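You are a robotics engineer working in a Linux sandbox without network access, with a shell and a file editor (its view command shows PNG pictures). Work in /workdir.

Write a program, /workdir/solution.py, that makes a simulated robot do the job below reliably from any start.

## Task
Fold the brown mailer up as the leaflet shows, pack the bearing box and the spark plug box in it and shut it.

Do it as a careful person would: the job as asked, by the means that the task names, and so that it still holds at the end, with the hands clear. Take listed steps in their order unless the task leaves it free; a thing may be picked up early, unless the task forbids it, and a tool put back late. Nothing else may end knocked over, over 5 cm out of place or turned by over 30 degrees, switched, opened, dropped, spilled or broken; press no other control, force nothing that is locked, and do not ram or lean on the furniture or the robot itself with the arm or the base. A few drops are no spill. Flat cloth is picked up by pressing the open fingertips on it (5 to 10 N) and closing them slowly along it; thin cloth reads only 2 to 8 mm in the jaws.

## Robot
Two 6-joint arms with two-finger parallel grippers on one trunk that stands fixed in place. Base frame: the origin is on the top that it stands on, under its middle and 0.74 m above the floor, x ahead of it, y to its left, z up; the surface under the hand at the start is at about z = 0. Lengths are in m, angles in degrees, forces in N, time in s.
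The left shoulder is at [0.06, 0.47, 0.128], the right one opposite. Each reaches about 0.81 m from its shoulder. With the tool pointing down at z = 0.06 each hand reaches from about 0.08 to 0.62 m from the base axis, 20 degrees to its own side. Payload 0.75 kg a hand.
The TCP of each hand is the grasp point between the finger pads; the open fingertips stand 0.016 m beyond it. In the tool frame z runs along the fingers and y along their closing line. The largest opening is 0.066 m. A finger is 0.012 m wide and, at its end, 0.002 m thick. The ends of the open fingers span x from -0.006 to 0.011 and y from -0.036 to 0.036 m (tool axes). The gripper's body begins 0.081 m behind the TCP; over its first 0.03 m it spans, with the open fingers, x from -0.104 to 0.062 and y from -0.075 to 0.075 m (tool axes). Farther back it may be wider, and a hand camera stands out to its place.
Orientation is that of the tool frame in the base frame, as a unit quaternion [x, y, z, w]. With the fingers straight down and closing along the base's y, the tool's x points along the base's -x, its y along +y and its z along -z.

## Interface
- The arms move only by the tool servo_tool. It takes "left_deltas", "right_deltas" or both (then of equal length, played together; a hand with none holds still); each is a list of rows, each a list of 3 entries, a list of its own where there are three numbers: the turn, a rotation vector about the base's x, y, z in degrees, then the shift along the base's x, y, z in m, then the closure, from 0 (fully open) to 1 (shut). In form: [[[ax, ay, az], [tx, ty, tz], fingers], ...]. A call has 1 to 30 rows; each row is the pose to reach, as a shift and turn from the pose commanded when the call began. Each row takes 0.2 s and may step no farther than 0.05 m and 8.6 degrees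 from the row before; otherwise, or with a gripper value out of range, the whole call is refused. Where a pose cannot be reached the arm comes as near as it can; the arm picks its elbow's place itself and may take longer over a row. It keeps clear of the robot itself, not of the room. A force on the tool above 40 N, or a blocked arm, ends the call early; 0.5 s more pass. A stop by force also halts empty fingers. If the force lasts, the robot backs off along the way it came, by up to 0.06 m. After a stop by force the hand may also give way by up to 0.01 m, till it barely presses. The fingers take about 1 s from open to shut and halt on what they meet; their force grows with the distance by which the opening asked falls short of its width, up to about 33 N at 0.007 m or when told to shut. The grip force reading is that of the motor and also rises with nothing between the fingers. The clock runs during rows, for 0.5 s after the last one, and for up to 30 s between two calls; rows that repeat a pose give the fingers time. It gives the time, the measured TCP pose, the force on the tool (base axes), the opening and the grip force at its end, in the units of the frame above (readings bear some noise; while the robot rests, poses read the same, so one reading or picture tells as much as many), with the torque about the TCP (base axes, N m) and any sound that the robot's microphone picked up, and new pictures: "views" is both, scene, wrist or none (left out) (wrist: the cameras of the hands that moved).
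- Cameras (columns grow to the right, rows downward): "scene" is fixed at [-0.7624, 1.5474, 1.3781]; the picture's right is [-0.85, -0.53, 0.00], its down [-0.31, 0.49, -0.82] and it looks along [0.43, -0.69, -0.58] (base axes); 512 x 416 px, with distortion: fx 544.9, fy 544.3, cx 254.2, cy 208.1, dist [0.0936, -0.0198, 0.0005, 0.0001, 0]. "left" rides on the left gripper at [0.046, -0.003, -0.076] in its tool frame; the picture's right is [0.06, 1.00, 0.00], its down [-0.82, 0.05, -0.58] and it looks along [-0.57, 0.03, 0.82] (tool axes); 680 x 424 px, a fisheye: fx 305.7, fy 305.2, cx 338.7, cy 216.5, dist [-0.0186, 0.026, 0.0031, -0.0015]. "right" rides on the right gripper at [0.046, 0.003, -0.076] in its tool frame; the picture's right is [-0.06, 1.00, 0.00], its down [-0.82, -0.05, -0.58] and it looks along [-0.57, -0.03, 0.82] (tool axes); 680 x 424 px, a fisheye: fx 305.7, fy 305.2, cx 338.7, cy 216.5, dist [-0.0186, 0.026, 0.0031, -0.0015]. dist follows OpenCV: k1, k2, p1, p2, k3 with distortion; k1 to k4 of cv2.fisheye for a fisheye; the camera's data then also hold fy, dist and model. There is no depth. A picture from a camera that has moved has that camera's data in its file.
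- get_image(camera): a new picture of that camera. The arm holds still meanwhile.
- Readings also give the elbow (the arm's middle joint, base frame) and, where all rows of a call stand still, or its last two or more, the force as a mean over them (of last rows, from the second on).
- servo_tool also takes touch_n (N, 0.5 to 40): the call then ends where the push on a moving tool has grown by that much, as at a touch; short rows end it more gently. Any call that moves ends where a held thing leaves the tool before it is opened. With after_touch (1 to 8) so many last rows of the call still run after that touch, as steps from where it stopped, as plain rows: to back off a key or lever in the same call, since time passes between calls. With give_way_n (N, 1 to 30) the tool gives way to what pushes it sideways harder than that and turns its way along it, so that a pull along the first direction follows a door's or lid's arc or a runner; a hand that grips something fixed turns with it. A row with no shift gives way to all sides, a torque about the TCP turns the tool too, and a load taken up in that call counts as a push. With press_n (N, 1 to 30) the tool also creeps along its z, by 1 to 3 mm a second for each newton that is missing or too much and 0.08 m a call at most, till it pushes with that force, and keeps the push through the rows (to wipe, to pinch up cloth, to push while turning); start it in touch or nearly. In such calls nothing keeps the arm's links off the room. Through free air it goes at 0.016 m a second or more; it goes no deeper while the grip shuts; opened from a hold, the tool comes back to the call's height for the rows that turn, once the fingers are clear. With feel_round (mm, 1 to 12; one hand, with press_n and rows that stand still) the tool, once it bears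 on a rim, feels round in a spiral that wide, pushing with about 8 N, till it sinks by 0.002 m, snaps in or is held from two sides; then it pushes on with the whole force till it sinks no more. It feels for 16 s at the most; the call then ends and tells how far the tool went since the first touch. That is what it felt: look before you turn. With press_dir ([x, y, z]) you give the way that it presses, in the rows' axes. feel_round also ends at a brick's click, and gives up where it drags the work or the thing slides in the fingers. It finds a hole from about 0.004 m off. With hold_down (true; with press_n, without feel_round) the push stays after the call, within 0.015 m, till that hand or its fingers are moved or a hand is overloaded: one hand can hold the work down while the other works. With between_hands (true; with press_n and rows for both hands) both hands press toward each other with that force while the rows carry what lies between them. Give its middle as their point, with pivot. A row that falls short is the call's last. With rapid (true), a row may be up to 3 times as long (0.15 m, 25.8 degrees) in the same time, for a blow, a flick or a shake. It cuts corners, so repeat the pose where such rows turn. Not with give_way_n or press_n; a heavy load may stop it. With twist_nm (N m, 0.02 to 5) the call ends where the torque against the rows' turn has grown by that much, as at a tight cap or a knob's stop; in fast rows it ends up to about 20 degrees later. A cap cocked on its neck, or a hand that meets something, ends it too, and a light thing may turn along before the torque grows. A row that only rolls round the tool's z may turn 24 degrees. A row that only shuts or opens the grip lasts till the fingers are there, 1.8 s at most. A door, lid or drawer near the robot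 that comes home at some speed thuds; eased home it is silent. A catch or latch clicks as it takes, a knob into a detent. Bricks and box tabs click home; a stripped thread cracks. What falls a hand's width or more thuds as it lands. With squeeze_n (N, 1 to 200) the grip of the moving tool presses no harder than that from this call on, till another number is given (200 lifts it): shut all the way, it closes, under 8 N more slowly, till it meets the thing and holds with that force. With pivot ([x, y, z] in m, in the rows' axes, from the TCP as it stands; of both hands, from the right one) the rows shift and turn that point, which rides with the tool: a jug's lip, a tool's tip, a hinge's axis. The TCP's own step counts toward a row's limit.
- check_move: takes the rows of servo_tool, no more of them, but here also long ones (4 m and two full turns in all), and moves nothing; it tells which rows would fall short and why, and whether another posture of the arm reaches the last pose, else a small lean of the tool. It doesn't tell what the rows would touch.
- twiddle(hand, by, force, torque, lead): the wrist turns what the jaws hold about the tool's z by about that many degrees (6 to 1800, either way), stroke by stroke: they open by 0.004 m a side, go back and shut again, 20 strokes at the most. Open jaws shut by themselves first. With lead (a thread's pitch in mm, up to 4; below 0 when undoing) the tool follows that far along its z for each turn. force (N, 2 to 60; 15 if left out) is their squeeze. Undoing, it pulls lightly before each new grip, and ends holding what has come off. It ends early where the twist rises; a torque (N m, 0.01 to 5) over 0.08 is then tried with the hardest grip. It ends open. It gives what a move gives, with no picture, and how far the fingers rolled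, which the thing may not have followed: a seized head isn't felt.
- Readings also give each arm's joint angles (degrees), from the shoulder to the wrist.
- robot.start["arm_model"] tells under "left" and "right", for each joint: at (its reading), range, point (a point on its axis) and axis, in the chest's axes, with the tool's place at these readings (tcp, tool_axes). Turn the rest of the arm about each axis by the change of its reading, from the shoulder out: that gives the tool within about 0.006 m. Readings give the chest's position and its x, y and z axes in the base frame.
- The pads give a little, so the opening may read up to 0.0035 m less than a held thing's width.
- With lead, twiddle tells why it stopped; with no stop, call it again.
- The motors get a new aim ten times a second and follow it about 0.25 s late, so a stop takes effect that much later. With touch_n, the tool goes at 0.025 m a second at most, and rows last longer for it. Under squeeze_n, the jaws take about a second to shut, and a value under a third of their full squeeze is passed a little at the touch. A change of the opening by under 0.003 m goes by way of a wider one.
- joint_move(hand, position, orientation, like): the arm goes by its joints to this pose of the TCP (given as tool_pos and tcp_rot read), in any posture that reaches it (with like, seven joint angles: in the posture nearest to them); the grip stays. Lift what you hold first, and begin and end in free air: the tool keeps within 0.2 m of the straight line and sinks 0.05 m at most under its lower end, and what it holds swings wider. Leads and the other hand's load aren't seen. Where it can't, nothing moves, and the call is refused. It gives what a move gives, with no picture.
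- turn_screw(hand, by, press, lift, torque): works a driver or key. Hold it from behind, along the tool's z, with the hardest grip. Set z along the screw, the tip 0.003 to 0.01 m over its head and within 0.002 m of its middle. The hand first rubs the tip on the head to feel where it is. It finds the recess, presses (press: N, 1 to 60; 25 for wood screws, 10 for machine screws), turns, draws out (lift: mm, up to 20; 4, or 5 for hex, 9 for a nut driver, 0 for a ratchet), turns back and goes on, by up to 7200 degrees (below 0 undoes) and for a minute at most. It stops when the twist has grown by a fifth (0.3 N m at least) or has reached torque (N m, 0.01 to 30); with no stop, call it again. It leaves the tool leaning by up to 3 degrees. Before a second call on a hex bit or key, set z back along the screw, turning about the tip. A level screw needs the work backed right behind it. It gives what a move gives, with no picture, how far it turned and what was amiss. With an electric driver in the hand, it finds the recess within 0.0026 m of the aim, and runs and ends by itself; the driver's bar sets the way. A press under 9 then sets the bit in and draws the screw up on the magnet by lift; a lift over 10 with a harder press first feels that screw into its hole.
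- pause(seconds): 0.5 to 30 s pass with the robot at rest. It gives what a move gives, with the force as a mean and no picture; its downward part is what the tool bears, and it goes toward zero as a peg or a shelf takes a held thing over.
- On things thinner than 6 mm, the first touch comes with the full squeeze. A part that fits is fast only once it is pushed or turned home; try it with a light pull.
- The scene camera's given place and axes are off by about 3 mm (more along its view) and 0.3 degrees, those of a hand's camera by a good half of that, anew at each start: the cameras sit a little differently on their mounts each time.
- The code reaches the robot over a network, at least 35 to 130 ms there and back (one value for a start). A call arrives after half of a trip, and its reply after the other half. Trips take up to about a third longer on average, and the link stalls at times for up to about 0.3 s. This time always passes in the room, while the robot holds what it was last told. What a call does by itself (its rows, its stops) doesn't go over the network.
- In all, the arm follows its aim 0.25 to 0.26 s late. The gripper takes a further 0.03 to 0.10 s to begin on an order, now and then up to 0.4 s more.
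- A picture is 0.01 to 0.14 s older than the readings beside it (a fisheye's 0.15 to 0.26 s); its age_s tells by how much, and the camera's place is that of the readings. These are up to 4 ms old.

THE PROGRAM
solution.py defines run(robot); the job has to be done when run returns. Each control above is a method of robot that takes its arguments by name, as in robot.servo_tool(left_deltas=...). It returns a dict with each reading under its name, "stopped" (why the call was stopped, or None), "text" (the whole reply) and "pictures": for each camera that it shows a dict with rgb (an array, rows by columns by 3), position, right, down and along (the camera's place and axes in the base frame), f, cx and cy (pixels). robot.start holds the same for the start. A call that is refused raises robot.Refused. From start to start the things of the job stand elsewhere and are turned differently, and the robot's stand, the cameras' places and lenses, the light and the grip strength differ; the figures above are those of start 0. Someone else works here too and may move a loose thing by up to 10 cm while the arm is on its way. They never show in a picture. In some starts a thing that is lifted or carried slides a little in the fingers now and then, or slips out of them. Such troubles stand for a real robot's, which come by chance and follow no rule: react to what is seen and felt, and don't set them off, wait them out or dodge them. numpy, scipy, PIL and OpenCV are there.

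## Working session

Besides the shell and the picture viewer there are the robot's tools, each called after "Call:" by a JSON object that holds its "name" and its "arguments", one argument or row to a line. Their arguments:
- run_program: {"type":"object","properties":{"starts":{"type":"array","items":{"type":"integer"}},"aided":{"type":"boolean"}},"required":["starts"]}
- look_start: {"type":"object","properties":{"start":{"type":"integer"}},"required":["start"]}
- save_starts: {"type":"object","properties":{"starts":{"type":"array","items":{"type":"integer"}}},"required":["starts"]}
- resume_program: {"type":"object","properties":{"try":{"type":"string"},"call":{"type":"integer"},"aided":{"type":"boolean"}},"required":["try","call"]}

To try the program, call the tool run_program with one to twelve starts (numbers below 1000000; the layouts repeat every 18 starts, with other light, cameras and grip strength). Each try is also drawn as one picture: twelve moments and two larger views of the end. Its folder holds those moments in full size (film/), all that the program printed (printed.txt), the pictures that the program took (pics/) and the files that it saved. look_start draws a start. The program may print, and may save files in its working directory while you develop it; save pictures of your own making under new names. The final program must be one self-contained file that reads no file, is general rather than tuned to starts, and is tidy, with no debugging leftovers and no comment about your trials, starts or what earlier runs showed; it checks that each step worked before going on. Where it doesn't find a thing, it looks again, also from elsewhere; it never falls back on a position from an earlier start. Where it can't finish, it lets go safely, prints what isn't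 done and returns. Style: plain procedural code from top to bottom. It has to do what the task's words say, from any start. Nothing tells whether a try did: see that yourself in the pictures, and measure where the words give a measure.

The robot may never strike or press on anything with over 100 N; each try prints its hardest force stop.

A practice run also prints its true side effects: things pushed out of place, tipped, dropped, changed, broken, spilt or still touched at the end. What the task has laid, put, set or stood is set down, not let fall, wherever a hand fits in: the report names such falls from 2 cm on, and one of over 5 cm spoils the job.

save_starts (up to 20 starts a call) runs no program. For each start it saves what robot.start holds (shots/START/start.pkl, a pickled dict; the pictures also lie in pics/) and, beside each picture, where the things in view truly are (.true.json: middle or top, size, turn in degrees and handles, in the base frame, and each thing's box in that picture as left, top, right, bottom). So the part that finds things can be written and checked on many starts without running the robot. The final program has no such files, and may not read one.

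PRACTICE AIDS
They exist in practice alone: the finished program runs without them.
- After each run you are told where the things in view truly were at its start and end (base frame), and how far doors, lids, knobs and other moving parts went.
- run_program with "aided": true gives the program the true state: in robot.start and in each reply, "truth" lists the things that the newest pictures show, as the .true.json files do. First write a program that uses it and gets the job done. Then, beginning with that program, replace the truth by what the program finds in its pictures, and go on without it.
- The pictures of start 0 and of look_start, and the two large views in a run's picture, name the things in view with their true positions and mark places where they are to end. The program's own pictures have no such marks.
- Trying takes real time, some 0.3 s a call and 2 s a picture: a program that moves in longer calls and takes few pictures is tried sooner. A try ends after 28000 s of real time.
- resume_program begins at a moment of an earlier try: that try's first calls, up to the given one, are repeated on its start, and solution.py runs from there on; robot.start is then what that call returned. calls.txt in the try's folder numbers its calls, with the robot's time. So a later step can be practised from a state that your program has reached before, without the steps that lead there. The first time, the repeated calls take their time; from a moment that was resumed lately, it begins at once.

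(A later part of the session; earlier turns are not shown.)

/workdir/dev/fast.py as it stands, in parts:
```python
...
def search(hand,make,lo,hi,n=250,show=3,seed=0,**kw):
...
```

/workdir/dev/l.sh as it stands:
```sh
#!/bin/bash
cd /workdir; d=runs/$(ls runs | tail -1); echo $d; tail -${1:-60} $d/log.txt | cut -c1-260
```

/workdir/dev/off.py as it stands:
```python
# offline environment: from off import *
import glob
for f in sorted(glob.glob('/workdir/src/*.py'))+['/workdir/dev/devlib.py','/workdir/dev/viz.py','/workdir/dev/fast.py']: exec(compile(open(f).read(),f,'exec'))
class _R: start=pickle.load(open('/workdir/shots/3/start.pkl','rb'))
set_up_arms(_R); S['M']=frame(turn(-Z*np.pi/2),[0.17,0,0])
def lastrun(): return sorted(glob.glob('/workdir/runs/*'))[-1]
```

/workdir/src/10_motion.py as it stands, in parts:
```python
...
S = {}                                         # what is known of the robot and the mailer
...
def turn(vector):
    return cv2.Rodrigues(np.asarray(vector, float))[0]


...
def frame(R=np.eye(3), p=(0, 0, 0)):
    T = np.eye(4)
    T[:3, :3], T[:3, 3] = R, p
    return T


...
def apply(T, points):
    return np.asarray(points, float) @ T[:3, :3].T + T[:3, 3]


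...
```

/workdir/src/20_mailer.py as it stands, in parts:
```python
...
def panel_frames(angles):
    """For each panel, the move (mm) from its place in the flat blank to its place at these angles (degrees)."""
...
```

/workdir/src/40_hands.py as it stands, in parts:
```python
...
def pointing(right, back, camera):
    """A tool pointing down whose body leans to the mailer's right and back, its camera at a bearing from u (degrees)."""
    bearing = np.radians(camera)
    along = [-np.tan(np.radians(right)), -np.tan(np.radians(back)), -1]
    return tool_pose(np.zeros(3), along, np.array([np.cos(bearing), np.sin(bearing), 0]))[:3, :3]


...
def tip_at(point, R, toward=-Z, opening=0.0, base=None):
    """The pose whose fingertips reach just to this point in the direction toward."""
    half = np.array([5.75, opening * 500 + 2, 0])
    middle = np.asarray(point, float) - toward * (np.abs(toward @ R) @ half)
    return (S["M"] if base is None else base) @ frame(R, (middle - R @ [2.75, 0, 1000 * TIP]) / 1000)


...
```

Call:
{"name": "resume_program", "arguments": {
  "try": "runs/042_start7",
  "call": 195,
  "aided": true
}}

```text
start 7: the program ran to its end; ended at 505 s after 55 calls; force stops 0; side effects: none; picture: runs/043_start7/film.png
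truly, at the start (base frame, m): brown mailer middle [0.175, 0.055, 0.002], turned 107.0 degrees; bearing box middle [0.296, 0.347, 0.009], turned -43.0 degrees; brown mailer inside top [0.171, 0.053, 0.003], turned 107.0 degrees; spark plug box middle [0.167, -0.367, 0.011], turned 121.0 degrees; brown mailer left front ear middle [0.291, -0.03, 0.002], turned to -0.0 degrees (shut 90.0, open 0.0); brown mailer left wall top middle [0.222, -0.098, 0.002], turned to 0.0 degrees (shut 90.0, open 0.0); brown mailer left inner wall middle [0.232, -0.131, 0.002], turned to 0.0 degrees (shut 90.0, open 0.0); brown mailer left outer wall middle [0.211, -0.065, 0.002], turned to -0.0 degrees (shut 90.0, open 0.0); brown mailer right front ear middle [0.224, 0.19, 0.002], turned to -0.0 degrees (shut 90.0, open 0.0); brown mailer front wall middle [0.259, 0.08, 0.002], turned to 0.0 degrees (shut 90.0, open 0.0); brown mailer left back ear middle [0.126, -0.081, 0.002], turned to 0.0 degrees (shut 90.0, open 0.0); brown mailer right wall top middle [0.128, 0.207, 0.002], turned to 0.0 degrees (shut 90.0, open 0.0); brown mailer right outer wall middle [0.138, 0.174, 0.002], turned to -0.0 degrees (shut 90.0, open 0.0); brown mailer right inner wall middle [0.118, 0.24, 0.002], turned to 0.0 degrees (shut 90.0, open 0.0); brown mailer back wall middle [0.09, 0.029, 0.002], turned to -0.0 degrees (shut 90.0, open 0.0); brown mailer left lid wing middle [0.038, -0.097, 0.002], turned to 0.0 degrees (shut 90.0, open 0.0)
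truly, at the end (base frame, m): brown mailer middle [0.21, 0.053, 0.002], turned -93.0 degrees; bearing box middle [0.296, 0.347, 0.009], turned -43.0 degrees; brown mailer inside top [0.214, 0.053, 0.003], turned -93.0 degrees; spark plug box middle [0.167, -0.367, 0.011], turned 121.0 degrees; brown mailer left lid wing middle [0.268, 0.156, 0.119], turned to 1.2 degrees (shut 90.0, open 0.0); brown mailer left inner wall middle [0.22, 0.247, 0.002], turned to 0.1 degrees (shut 90.0, open 0.0); brown mailer left wall top middle [0.219, 0.213, 0.002], turned to -0.1 degrees (shut 90.0, open 0.0); brown mailer left front ear middle [0.153, 0.171, 0.031], turned to -6.4 degrees (shut 90.0, open 0.0); brown mailer left back ear middle [0.278, 0.165, 0.031], turned to -6.8 degrees (shut 90.0, open 0.0); brown mailer left outer wall middle [0.217, 0.178, 0.002], turned to 0.1 degrees (shut 90.0, open 0.0); brown mailer right inner wall middle [0.201, -0.14, 0.002], turned to 0.0 degrees (shut 90.0, open 0.0); brown mailer right lid wing middle [0.257, -0.054, 0.119], turned to 1.1 degrees (shut 90.0, open 0.0); brown mailer tuck flap middle [0.25, 0.051, 0.2], turned to -0.6 degrees (shut 90.0, open 0.0); brown mailer lid middle [0.263, 0.051, 0.119], turned to 13.3 degrees (shut 90.0, open 0.0); brown mailer right wall top middle [0.202, -0.106, 0.002], turned to 0.9 degrees (shut 90.0, open 0.0); brown mailer right back ear middle [0.266, -0.064, 0.031], turned to -6.8 degrees (shut 90.0, open 0.0)
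truly, parts that move: brown mailer left front ear turns from 90 (shut) to 0 (open) degrees: -0 at the start, -18.4 to 0.2 on the way, -6.4 at the end; brown mailer left wall top turns from 90 (shut) to 0 (open) degrees: 0 at the start, -0.1 to 0 on the way, -0.1 at the end; brown mailer left inner wall turns from 90 (shut) to 0 (open) degrees: 0 at the start, 0 to 0.1 on the way, 0.1 at the end; brown mailer left outer wall turns from 90 (shut) to 0 (open) degrees: -0 at the start, -0 to 0.3 on the way, 0.1 at the end; brown mailer right front ear turns from 90 (shut) to 0 (open) degrees: -0 at the start, -18.4 to 0.3 on the way, -6.4 at the end; brown mailer front wall turns from 90 (shut) to 0 (open) degrees: 0 at the start, 0 to 143.1 on the way, 83.1 at the end; brown mailer left back ear turns from 90 (shut) to 0 (open) degrees: 0 at the start, -19.3 to 0.3 on the way, -6.8 at the end; brown mailer right wall top turns from 90 (shut) to 0 (open) degrees: 0 at the start, -0.2 to 1.4 on the way, 0.9 at the end
```

```bash
cd /workdir && dev/l.sh
```

```text
runs/043_start7
start n=199 t=340.1 [0.211, 0.053, 0.002] -93.0 0 fw=84 lfe=-6 rfe=-6 | l:[-0.6 -0.9  0.7] r:[0.8 0.7 1.5]
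checkpoint h call 202 /workdir/runs/043_start7
     [-98.5 201.1  66.4] [0.2, 0.0, -3.9] [28.1, 12.5, 83.6] [0.212, 0.053, 0.002] -93.0
     [-99.9 178.1  84.5] [8.5, -2.5, -0.5] [32.0, 16.4, 83.6] [0.211, 0.053, 0.002] -93.0
     [-99.1 118.6 122.5] [-5.8, 5.5, -5.3] [55.3, 20.4, 83.6] [0.211, 0.053, 0.003] -93.0
     [-85.7  53.3 127.8] [-0.1, 2.3, -4.7] [83.1, 22.3, None] [0.211, 0.053, 0.002] -93.0
     [-51.4  47.3  84.8] [-3.1, 6.9, 1.0] [94.5, 21.3, None] [0.211, 0.053, 0.002] -93.0
     [-1.  44.4 53.5] [5.9, -3.2, 4.1] [109.5, 13.8, 83.6] [0.211, 0.053, 0.002] -93.0
     [-1.1 24.1 38.5] [4.8, -5.7, -1.1] [134.5, 14.1, 83.6] [0.211, 0.053, 0.002] -93.0
     [-1.8 18.8 33.3] [5.3, 4.2, 9.3] [141.9, 14.1, 83.6] [0.211, 0.053, 0.002] -93.0
over n=222 t=386.7 [0.21, 0.053, 0.002] -93.0 0 bw=145 fw=83 lbe=-19 lid=13 rbe=-19 rfe=-6 | l:[5.6 1.4 1.2] r:[-0.6 -2.4 -1.4]
     [ 1.  80.2 48.7] [6.4, -8.1, 2.6] [85.9, 13.3, 83.1] [0.21, 0.053, 0.002] -93.0
free n=228 t=391.8 [0.21, 0.053, 0.002] -93.0 0 bw=86 fw=83 lbe=-7 lid=13 rbe=-7 rfe=-6 | l:[-0.3  0.8  0.4] r:[-0.7 -2.3 -1.4]
parked n=238 t=411.9 [0.21, 0.053, 0.002] -93.0 0 lbe=-7 lfe=-6 lid=13 rbe=-7 | l:[-0.6  0.8 -0.1] r:[-0.  -0.   0.7]
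checkpoint c call 238 /workdir/runs/043_start7
later n=242 t=442.7 [0.21, 0.053, 0.002] -93.0 0 lbe=-7 lfe=-6 lid=13 rbe=-7 | l:[-0.7  0.9  0.3] r:[0.4 0.3 1.8]
later n=246 t=473.5 [0.21, 0.053, 0.002] -93.0 0 lbe=-7 lfe=-6 lid=13 rbe=-7 | l:[-0.7  0.9  0.2] r:[0.6 0.5 2.3]
later n=250 t=504.3 [0.21, 0.053, 0.002] -93.0 0 lbe=-7 lfe=-6 lid=13 rbe=-7 | l:[-0.7  0.9 -0. ] r:[0.6 0.6 2. ]
```

```bash
cd /workdir/dev; cat > t12.py <<'E'
from off import *
S['M']=frame(turn(-Z*np.pi/2),[0.25,0.0,0])
A0={'back wall':86,'lid':13,'front wall':83,'left front ear':-7,'left back ear':-7,'right front ear':-7,'right back ear':-7}
def ear(name,x,A0):
    a0,b0,a1,b1,r=x; out=[]
    for t in (0,0.3,0.55,0.8,1):
        A={**A0,name:-7+162*t}; T=panel_frames(A)[name]; R=pointing(a0+(a1-a0)*t,b0+(b1-b0)*t,r)
        out.append((tip_at(apply(T,[128,72 if 'back' in name else -72,0]),R,T[:3,2]),A))
    return out
for seed in (0,1):
  xb=search('right',lambda *x:[(p,0,A,None,0) for p,A in ear('right back ear',x,A0)],(20,0,0,-45,-180),(55,45,50,0,180),n=600,show=1,seed=seed)
A1={**A0,'right back ear':90}
for seed in (0,1):
  xf=search('right',lambda *x:[(p,0,A,None,0) for p,A in ear('right front ear',x,A1)],(0,-45,0,-10,-180),(55,0,50,30,180),n=600,show=1,seed=seed)
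for seed in (0,1):
  xf0=search('right',lambda *x:[(p,0,A,None,0) for p,A in ear('right front ear',x,A0)],(0,-45,0,-10,-180),(55,0,50,30,180),n=600,show=1,seed=seed)
W=ear('right back ear',xb,A0)[2:]+ear('right front ear',xf,A1)[2:]
for seed in (0,1):
  search('left',lambda u,v,a,b,r:[(tip_at((u,v,3),pointing(a,b,r)),0,A,p,0) for p,A in W],(-70,-15,-50,-25,0),(0,15,-10,10,360),n=500,show=1,seed=seed)
E
python3 t12.py
```

```text
-1.5 rail/right lid wing [ 38.  36.  50. -13. 100.] [ 32.  30. 101.  50.  70. 166.] [ 52.  16. 129. 120.  23. 117.]
-1.3 rail/right lid wing [ 41.  43.  25. -37.  72.] [  31.   33.   97.   51.   76. -168.] [ 73.  17. 119. -71.  28. -21.]
2.7 finger-1/right front ear [ 24. -40.  35.  18.  89.] [ 93.   8. 137. -74.  40. -16.] [  55.   16.  118.   56.   40. -172.]
1.8 finger-1/right front ear [ 21. -40.  37.  15.  84.] [ 93.   9. 135. -70.  42. -16.] [  55.   15.  121.   60.   36. -172.]
2.7 finger-1/right front ear [ 24. -40.  35.  18.  89.] [ 93.   8. 137. -74.  40. -16.] [  55.   16.  118.   56.   40. -172.]
1.8 finger-1/right front ear [ 21. -40.  37.  15.  84.] [ 93.   9. 135. -70.  42. -16.] [  55.   15.  121.   60.   36. -172.]
15.6 rail/left inner wall [-70. -11. -45.  -1.  98.] [ 55.  14. 131. 102.  24. 147.] [ 55.  14. 131. 102.  24. 147.]
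13.9 cam/left lid wing [-67.   4. -17. -16.  91.] [ 69.  16. 115. -17.  29. -94.] [ 69.  16. 115. -17.  29. -94.]
```

```bash
cd /workdir && ls && ls dev src && cat src/10_motion.py
```

```text
__pycache__
dev
pics
runs
shots
solution.py
src
start0
view
dev:
__pycache__
avg.png
b.sh
c.py
cal3.pkl
cam.py
devlib.py
exp.py
fast.py
flat.py
k.py
kin.py
l.sh
main.py
mont.py
off.py
p.sh
t1.py
t10.py
t11.py
t12.py
t13.py
t2.py
t3.py
t4.py
t5.py
t6.py
t7.py
t8.py
t9.py
viz.py

src:
10_motion.py
20_mailer.py
40_hands.py
50_job.py
import numpy as np
import cv2
from scipy.ndimage import map_coordinates
from scipy.spatial.transform import Rotation

HANDS = ("left", "right")
JOINTS = [0, 1, 3, 4, 5, 6]                    # the third listed joint is rigid
FRICTION = np.radians([0.1, 0.7, 0.52, 0.2, 0.26, 0.2])      # half width of each joint's dead band
SOFTNESS = np.radians([0.37, 0.33, 0.23, 0.65, 0.65, 0.65])    # how far each joint gives for 1 N m
SAG = 0.35                                     # the share of its weight that an arm leaves to its joints' springs
OPEN_WIDTH = 0.066
TIP = 0.016                                    # fingertips beyond the TCP
X, Y, Z = np.eye(3)

S = {}                                         # what is known of the robot and the mailer


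class Failed(Exception):
    """A step of the job could not be done."""


# ---------------------------------------------------------------- geometry

def unit(v):
    v = np.asarray(v, float)
    return v / np.linalg.norm(v)


def turn(vector):
    return cv2.Rodrigues(np.asarray(vector, float))[0]


def turn_vector(R):
    return Rotation.from_matrix(R).as_rotvec()


def frame(R=np.eye(3), p=(0, 0, 0)):
    T = np.eye(4)
    T[:3, :3], T[:3, 3] = R, p
    return T


def inverse(T):
    return frame(T[:3, :3].T, -T[:3, :3].T @ T[:3, 3])


def apply(T, points):
    return np.asarray(points, float) @ T[:3, :3].T + T[:3, 3]


def hinge(axis, point, angle):
    R = turn(np.asarray(axis) * angle)
    return frame(R, point - R @ point)


def nudge(six):
    return frame(turn(six[:3]), six[3:])


def blend(A, B, t):
    """The pose part of the way from A to B, with the fingertips on a straight line."""
    R = turn(turn_vector(B[:3, :3] @ A[:3, :3].T) * t) @ A[:3, :3]
    tip = (1 - t) * apply(A, Z * TIP) + t * apply(B, Z * TIP)
    return frame(R, tip - R @ Z * TIP)


# ---------------------------------------------------------------- the arms

def forward(arm, q):
    """The tool's pose at joint angles q, and the joints' points and axes."""
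    T, points, axes = np.eye(4), [], []
    for axis, point, angle in zip(arm["axes"], arm["points"], q - arm["at"]):
        points.append(apply(T, point))
        axes.append(T[:3, :3] @ axis)
        T = T @ hinge(axis, point, angle)
    return T @ arm["tool"], np.array(points), np.array(axes)


def jacobian(T, points, axes):
    return np.vstack([np.cross(axes, T[:3, 3] - points).T, axes.T])


def weight_torques(T, points, axes):
    torques = np.zeros(6)
    for mass, place, count in ((0.8, 0.33 * points[1] + 0.67 * points[2], 2),
                               (0.75, 0.45 * points[2] + 0.55 * points[4], 3), (0.8, apply(T, -0.11 * Z), 6)):
        torques[:count] += (np.cross(axes, place - points) @ Z)[:count] * -9.81 * mass
    return torques


def solve_joints(arm, goal, q, calm=0.0):
    """Joint angles near q for the pose goal, and by how much (m) they miss it.
    With calm, the tool leans a little off rather than spin the forearm where the wrist is straight."""
    weight, begin = np.array([1, 1, 1, 0.1, 0.1, 0.1]), q
    stay = np.diag([0, 0, 0, calm, 0, 0]) ** 2
    tip = frame(p=Z * TIP)
    for _ in range(40):
        T, points, axes = forward(arm, q)
        T = T @ tip
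        error = np.r_[(goal @ tip)[:3, 3] - T[:3, 3], turn_vector(goal[:3, :3] @ T[:3, :3].T)] * weight
        J = jacobian(T, points, axes) * weight[:, None]
        step = np.linalg.solve(J.T @ J + stay + 1e-6 * np.eye(6), J.T @ error + stay @ (begin - q))
        if np.abs(step).max() < 2e-5:
            break
        q = np.clip(q + step * min(1, 0.3 / np.abs(step).max()), *arm["limits"])
    return q, max(np.linalg.norm(error[:3]), np.linalg.norm(error[3:]) / 4)


def read_pose(reply, hand):
    return frame(Rotation.from_quat(reply[hand + "_tcp_rot"]).as_matrix(), reply[hand + "_tool_pos"])


def note_reading(reply):
    """Keep each arm's joint angles, and in free air the aim that they lag behind, which the force tells."""
    S["reply"] = reply
    for hand in HANDS:
        arm = S[hand]
        q = np.radians(reply[hand + "_joint angles"])[JOINTS]
        arm["q"] = q = (q + solve_joints(arm, read_pose(reply, hand), q)[0]) / 2
        T, points, axes = forward(arm, q)
        torques = np.cross(axes, points[4] - points) @ reply[hand + "_contact_force"]
        torques[3:] = axes[3:] @ reply[hand + "_wrist_torque"]
        if not arm["touching"] and (np.abs(SOFTNESS * torques)[1:3] < 1.6 * FRICTION[1:3]).all():
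            arm["readings"] += 1
            seen = q - SOFTNESS * (torques + SAG * weight_torques(T, points, axes))
            arm["aim"] = arm["aim"] + (seen - arm["aim"]) / min(arm["readings"], 7)
        arm["opening"] = reply[hand + "_opening"]


def set_up_arms(robot):
    S["robot"] = robot
    chest = np.array(robot.start["chest position"])
    for hand in HANDS:
        model = robot.start["arm_model"][hand]
        tool = Rotation.from_matrix(np.array(model["tool_axes"]).T).as_matrix()
        limits = np.radians(model["range"])[JOINTS]
        limits[1, 0] = np.radians(-30)          # farther back the elbow may meet a wall
        S[hand] = dict(at=np.radians(model["at"])[JOINTS], points=np.array(model["point"])[JOINTS] + chest,
                       axes=np.array([unit(model["axis"][j]) for j in JOINTS]),
                       tool=frame(tool, model["tcp"] + chest), limits=(limits[:, 0] + 0.02, limits[:, 1] - 0.02),
                       offset=np.zeros(6), closure=0.0, touching=False, readings=0,
                       aim=np.radians(model["at"])[JOINTS])
    note_reading(robot.start)
    for hand in HANDS:
        start_afresh(hand)


def where(hand):
    """The tool's true pose: the read joint angles with their calibrated offsets."""
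    arm = S[hand]
    return forward(arm, arm["q"] + arm["offset"])[0]


def start_afresh(hand):
    S[hand].update(goal=where(hand), force=np.zeros(3), wanted=S[hand]["q"], sprung=np.zeros(6))


def closure_for(opening):
    return float(np.clip(1 - opening / OPEN_WIDTH, 0, 1))


def plan_rows(hand, path):
    """Joint aims that bring the fingertips along a path of (pose, force that they exert).
    The aims lead by the joints' dead bands and by as much as the joints give under the force."""
    arm = S[hand]
    q, sprung, lead, aims = arm["wanted"], arm["sprung"], np.zeros(6), []
    for pose, force in path:
        before = q + sprung
        true_q, short = solve_joints(arm, pose, q + arm["offset"], calm=0.015)
        if short > 0.004:
            raise Failed(f"the {hand} hand cannot reach {pose[:3, 3].round(3)}")
        T, points, axes = forward(arm, true_q)
        sag = SOFTNESS * SAG * weight_torques(T, points, axes)
        q, sprung = true_q - arm["offset"], SOFTNESS * (np.cross(axes, apply(pose, Z * TIP) - points) @ force)
        pace = np.clip((q + sprung - before) / 0.0012, -1, 1)
        lead += np.abs(pace) * (np.sign(pace) * FRICTION - lead)
        aims.append(q + sprung - sag + lead)
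    return aims + [aims[-1], aims[-1] - lead], dict(goal=pose, force=force, wanted=q, sprung=sprung)


def play(paths, opening=None, touching=False, rest=0, **options):
    """Play the path of each hand in paths, one row for each of its points."""
    plans = {hand: plan_rows(hand, path) for hand, path in paths.items()}
    count = max(len(aims) for aims, _ in plans.values()) + rest
    for part in np.array_split(np.arange(count), int(np.ceil(count / 30))):
        rows = {}
        for hand, (aims, _) in plans.items():
            arm = S[hand]
            if opening is not None:
                arm["closure"] = closure_for(opening)
            begin = forward(arm, arm["aim"])[0]
            ends = [forward(arm, aims[min(k, len(aims) - 1)])[0] for k in part]
            rows[hand + "_deltas"] = [[np.degrees(turn_vector(T[:3, :3] @ begin[:3, :3].T)).tolist(),
                                       (T[:3, 3] - begin[:3, 3]).tolist(), arm["closure"]] for T in ends]
            arm["aim"] = aims[min(part[-1], len(aims) - 1)]
            arm["touching"] = touching or paths[hand][min(part[-1], len(paths[hand]) - 1)][1].any()
        reply = S["robot"].servo_tool(**rows, **{"views": "none", **options})
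        note_reading(reply)
        short = [f"{key}: {reply[key]}" for key in reply if "out of reach" in key]
        if reply["stopped"] or short:
            for hand in paths:
                S[hand].update(aim=S[hand]["q"], readings=0)
                start_afresh(hand)
            raise Failed(reply["stopped"] or short[0])
    for hand, (_, end) in plans.items():
        S[hand].update(end)


def fill(hand, stops, step):
    """A path through stops, each a pose or (pose, force), spaced by about step (m) or a matching turn."""
    start, begin, path = S[hand]["goal"], S[hand]["force"], []
    for stop in stops:
        pose, force = stop if isinstance(stop, tuple) else (stop, np.zeros(3))
        shift = np.linalg.norm(apply(pose, Z * TIP) - apply(start, Z * TIP))
        angle = np.degrees(np.linalg.norm(turn_vector(pose[:3, :3] @ start[:3, :3].T)))
        count = int(max(shift / step, angle / min(6.0, 2 + 300 * step), np.linalg.norm(force - begin) / 3) + 0.999) or 1
        path += [(blend(start, pose, t), begin * (1 - t) + force * t) for t in np.arange(1, count + 1) / count]
        start, begin = pose, force
    return path


def move(hand, *stops, step=0.025, **options):
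    play({hand: fill(hand, stops, step)}, **options)


def posture(hand, pose):
    """The true joint angles for a pose with the elbow and the wrist bent the usual way."""
    arm = S[hand]
    bearing = (pose[:3, 3] - arm["points"][0])[:2]
    home = (arm["tool"][:3, 3] - arm["points"][0])[:2]
    swing = (np.arctan2(*bearing[::-1]) - np.arctan2(*home[::-1])) * arm["axes"][0][2] + arm["at"][0]
    found = [solve_joints(arm, pose, np.array([swing, 0.3, 1.9, 0, 0.8, roll])) for roll in (0, -2.1, 2.1)]
    return min(found, key=lambda option: option[1] + 0.002 * (option[0][4] < 0) + 1e-4 * abs(option[0][3]))


def travel(hand, pose, **options):
    """Go to a pose through free air with every joint turning evenly."""
    arm = S[hand]
    begin, (end, short) = arm["wanted"] + arm["offset"], posture(hand, pose)
    if short > 0.002:
        raise Failed(f"the {hand} hand cannot reach {pose[:3, 3].round(3)}")
    ways = np.linspace(begin, end, int(np.abs(end - begin).max() / 0.07) + 2)
    move(hand, *[forward(arm, q)[0] for q in ways[1:]], step=0.04, **options)


def miss(hand):
    """Where the fingertips are, from where they should be."""
    return apply(where(hand), Z * TIP) - apply(S[hand]["goal"], Z * TIP)


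def settle(hand, within=0.0012):
    for _ in range(3):
        if np.linalg.norm(miss(hand)) < within:
            break
        S[hand]["wanted"] = S[hand]["q"]
        move(hand, S[hand]["goal"])


def tool_pose(point, along, camera_side, grasp=(0, 0, TIP)):
    """The tool pointing along, its camera toward camera_side, and its point grasp at point."""
    z = unit(along)
    x = unit(camera_side - z * np.dot(camera_side, z))
    R = np.column_stack([x, np.cross(z, x), z])
    return frame(R, point - R @ grasp)
```

```bash
cd /workdir && cat src/20_mailer.py src/40_hands.py src/50_job.py
```

```text
# ---------------------------------------------------------------- the mailer's shape
# Mailer frame (mm): origin under the middle of the base, u (x) to its right, v (y) toward the lid.

CARD = 3.0
SIDE = {"left": -1, "right": 1}


def mirrored(half):
    return half + [(-u, v) for u, v in half[::-1] if u]


def list_panels():
    """name: (parent, a point on the crease, the way out from the crease, outline when flat)."""
    panels = {
        "base": (None, (0, 0), (1, 0), mirrored([(93.3, -56.5), (93.3, 56.5)])),
        "front wall": ("base", (0, -56.5), (0, -1),
                       mirrored([(0, -109.5), (7, -112.5), (10, -119.5), (90, -119.5), (90, -56.5)])),
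        "back wall": ("base", (0, 56.5), (0, 1), mirrored([(90, 56.5), (90, 119.6)])),
        "lid": ("back wall", (0, 119.6), (0, 1), mirrored([(82.1, 119.6), (82.1, 229.2)])),
        "tuck flap": ("lid", (0, 229.2), (0, 1),
                      mirrored([(77.5, 229.2), (77.5, 266), (75, 276), (68, 283), (58, 285.8)]))}
    ear = [(90, 59.5), (142.5, 60), (142.5, 101), (115.5, 116), (90, 117.5)]
    wing = [(82.1, 121), (86, 121), (95, 124), (108, 133), (122, 149), (136.5, 171), (136.5, 203), (82.1, 222)]
    inner = [(163.2, 54), (224.5, 51), (224.5, 41), (227, 39), (227, 21), (224.5, 19)]
    for side, s in SIDE.items():
        for name, parent, crease, outline in (
                ("front ear", "front wall", 90, [(u, -v) for u, v in ear]),
                ("back ear", "back wall", 90, ear),
                ("lid wing", "lid", 82.1, wing),
                ("outer wall", "base", 93.3, [(93.3, -58), (156.3, -58), (156.3, 58), (93.3, 58)]),
                ("wall top", side + " outer wall", 156.3, [(156.3, -55), (163.2, -54), (163.2, 54), (156.3, 55)]),
                ("inner wall", side + " wall top", 163.2, [(u, -v) for u, v in inner] + inner[::-1])):
            panels[side + " " + name] = (parent, (s * crease, 0), (s, 0), [(s * u, v) for u, v in outline][::s])
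    return panels


PANELS = list_panels()


def panel_frames(angles):
    """For each panel, the move (mm) from its place in the flat blank to its place at these angles (degrees)."""
    frames = {}
    for name, (parent, point, out, _) in PANELS.items():
        axis = np.array([out[1], -out[0], 0.0])
        bend = hinge(axis, np.array([*point, CARD / 2]), np.radians(angles.get(name, 0)))
        frames[name] = frames[parent] @ bend if parent else np.eye(4)
    return frames


# ---------------------------------------------------------------- moves about the mailer (mm, mailer frame)

def other(hand):
    return HANDS[hand == "left"]


def attitude(hand, outward, backward=0, camera=None):
    """A tool pointing down, its body leaning to the hand's own side and toward the lid (degrees).
    The camera is on the underside unless a direction is given."""
    s = SIDE[hand]
    along = unit([-s * np.tan(np.radians(outward)), -np.tan(np.radians(backward)), -1])
    return tool_pose(np.zeros(3), along, s * X if camera is None else np.asarray(camera, float))[:3, :3]


def pointing(right, back, camera):
    """A tool pointing down whose body leans to the mailer's right and back, its camera at a bearing from u (degrees)."""
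    bearing = np.radians(camera)
    along = [-np.tan(np.radians(right)), -np.tan(np.radians(back)), -1]
    return tool_pose(np.zeros(3), along, np.array([np.cos(bearing), np.sin(bearing), 0]))[:3, :3]


def facing(out, lean, camera):
    """A tool pointing down whose body leans toward out and whose fingers close in the plane of the lean."""
    across = np.cross(Z, out)
    return tool_pose(np.zeros(3), -out * np.tan(np.radians(lean)) - Z, across * np.sign(across @ camera))[:3, :3]


def tip_at(point, R, toward=-Z, opening=0.0, base=None):
    """The pose whose fingertips reach just to this point in the direction toward."""
    half = np.array([5.75, opening * 500 + 2, 0])
    middle = np.asarray(point, float) - toward * (np.abs(toward @ R) @ half)
    return (S["M"] if base is None else base) @ frame(R, (middle - R @ [2.75, 0, 1000 * TIP]) / 1000)


def backed(pose, by):
    return pose @ frame(p=-Z * by / 1000)


def raised(pose, by):
    return frame(p=Z * by / 1000) @ pose


def fingertips(hand):
    return 1000 * apply(inverse(S["M"]) @ where(hand), [0.00275, 0, TIP])


def arc(crease, out, up, radius, angle):
    """A point on the outer face of a flap that stands at this angle, and the way to push it on."""
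    c, s = np.cos(np.radians(angle)), np.sin(np.radians(angle))
    push = up * c - out * s
    return np.asarray(crease, float) + radius * (out * c + up * s) - push * CARD / 2, push


def pushing(pose, force):
    """A stop at which the fingertips exert this force (N, mailer axes)."""
    return pose, S["M"][:3, :3] @ force


def finger_at(point, R, side, opening):
    """The pose that has the end of the finger on this side at the point."""
    end = [2.75, np.sign(side @ R[:, 1]) * (opening * 500 + 1), 1000 * TIP]
    return S["M"] @ frame(R, (np.asarray(point, float) - R @ end) / 1000)


def sweep(crease, out, up, radius, first, last, R, force=0):
    stops = []
    for angle in np.linspace(first, last, int(abs(last - first) / 5) + 2):
        point, push = arc(crease, out, up, radius, angle)
        stops.append(pushing(tip_at(point, R, push), push * force))
    return stops


def hold_down(hand, u, v, R, force=20, opening=0.0):
    pose = tip_at((u, v, CARD), R, opening=opening)
    travel(hand, backed(pose, 100), opening=opening)
    move(hand, backed(pose, 8), step=0.015)
    move(hand, pose, pushing(pose, -Z * force), step=0.003)


def let_go(hand, by=90):
    pose = S[hand]["goal"]
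    move(hand, pose, raised(pose, 8), step=0.004)
    move(hand, backed(raised(pose, 8), by), step=0.02)


def step_away(hand, way, by=40):
    move(hand, frame(p=S["M"][:3, :3] @ unit(way) * by / 1000) @ S[hand]["goal"], step=0.008)


def lift_edge(hand, flap, edge, out, R, angle, push=15, lift=4, follow=0.5):
    """Push a finger's pad against a flat flap's cut edge, bend the flap up by friction and ease it back."""
    def at(a, beyond, force):
        T = panel_frames({flap: a})[flap]
        turned = panel_frames({flap: follow * a})[flap][:3, :3] @ R
        return pushing(finger_at(apply(T, [*edge, 0] + out * (beyond + 1)), turned, out, 0.03), T[:3, :3] @ force)

    beside = at(0, 8, -Z * 2)
    travel(hand, raised(beside[0], 70), opening=0.03)
    move(hand, raised(beside[0], 7), step=0.012)
    move(hand, beside, at(0, 0, -Z * 2 - out * 2), at(0, 0, -Z * 2 - out * push), step=0.002)
    S.get('watch',int)()
    stops = [at(a, 0, Z * lift * min(1, a / 16) - out * push) for a in np.linspace(0, angle, 9)]
    move(hand, *stops, step=0.003, rest=8)
    S.get('watch',int)()
    move(hand, at(0.7 * angle, 0, Z * lift / 2 - out * push), at(0.45 * angle, 0, -out * push / 2),
         at(0.45 * angle, 12, np.zeros(3)), step=0.004)


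def hook_stop(flap, edge, out, R, angles, depth, force, opening=0.03):
    """The stop at which a finger reaches so deep under a flap's edge: on its pad, or with its end on the face."""
    T = panel_frames(angles)[flap]
    way, push = T[:3, :3] @ -out, T[:3, 2]
    if R[:, 2] @ push < 0:
        way = R[:, 2]
    return pushing(finger_at(apply(T, [*edge, 0]) + way * depth, R, out, opening), push * force)


def push_stops(flap, spot, R, states, force):
    """Stops for a fingertip that pushes on this spot of a flap's outer face through these states."""
    stops = []
    for angles in states:
        T = panel_frames(angles)[flap]
        stops.append(pushing(tip_at(apply(T, [*spot, 0]), R, T[:3, 2]), T[:3, 2] * force))
    return stops


# ---------------------------------------------------------------- moving the flat blank

MIDDLE = np.array([0, 0.04, 0])
SIDE_SPOTS = [((-190, 0), (190, 0))]
DRAG_SPOTS = SIDE_SPOTS + [((s * u, v), (-s * 118, -85)) for s in (-1, 1) for u, v in ((118, 85), (108, 180), (40, 258))]
DRAG_SPOTS += [((s * 40, 258), (s * 45, -92)) for s in (-1, 1)]


def facing_away(x):
    """The mailer on the robot's middle line at x, with its lid away from the robot."""
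    return frame(turn(-Z * np.pi / 2), (x, 0, 0))


def off_by(goal):
    return (np.linalg.norm(apply(goal, MIDDLE) - apply(S["M"], MIDDLE)),
            turn_vector(goal[:3, :3] @ S["M"][:3, :3].T)[2])


def may_press(hand, point):
    return -SIDE[hand] * point[1] > 0.08 and -0.02 < point[0] < 0.33 and np.hypot(*point[:2]) > 0.14


def slide_blank(goal, pairs):
    """One stroke toward goal, with a fingertip of each hand pressed on an outer panel."""
    distance, angle = off_by(goal)
    steps = [(t, 0) for t in np.linspace(0, 1, int(distance / 0.008) + 2)]
    steps += [(1, t) for t in np.linspace(0, 1, int(abs(angle) / 0.04) + 2)]
    begin, end = apply(S["M"], MIDDLE), apply(goal, MIDDLE)
    way = []
    for shift, swing in steps:
        R = turn(Z * angle * swing * 1.1) @ S["M"][:3, :3]
        way.append(frame(R, begin + (end - begin) * shift * 1.1 - R @ MIDDLE))
    best = (0, None)
    for pair in pairs:
        spots = sorted((np.array([*spot, 0]) / 1000 for spot in pair), key=lambda spot: -apply(way[0], spot)[1])
        tracks = {hand: [apply(T, spot) for T in way] for hand, spot in zip(HANDS, spots)}
        fine = [all(may_press(hand, tracks[hand][k]) for hand in HANDS) for k in range(len(way))]
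        best = max(best, ((fine + [False]).index(False), tracks), key=lambda option: option[0])
    count, tracks = best
    if count < 2:
        raise Failed("the blank lies where the hands cannot move it")

    def go(rows, height, step, force=0):
        paths = {}
        for hand in HANDS:
            R = attitude(hand, 20, 0, (SIDE[hand], -1, 0))
            poses = [tip_at(Z * height, R, base=frame(goal[:3, :3], tracks[hand][k])) for k in rows]
            paths[hand] = fill(hand, [(pose, -Z * force) for pose in poses], step)
        play(paths, opening=0)

    go([0], 60, 0.025)
    go([0], 11, 0.012)
    go([0], CARD, 0.003, 6)
    go(range(count), CARD, 0.02, 6)
    go([count - 1], 15, 0.004)
    go([count - 1], 60, 0.02)
```

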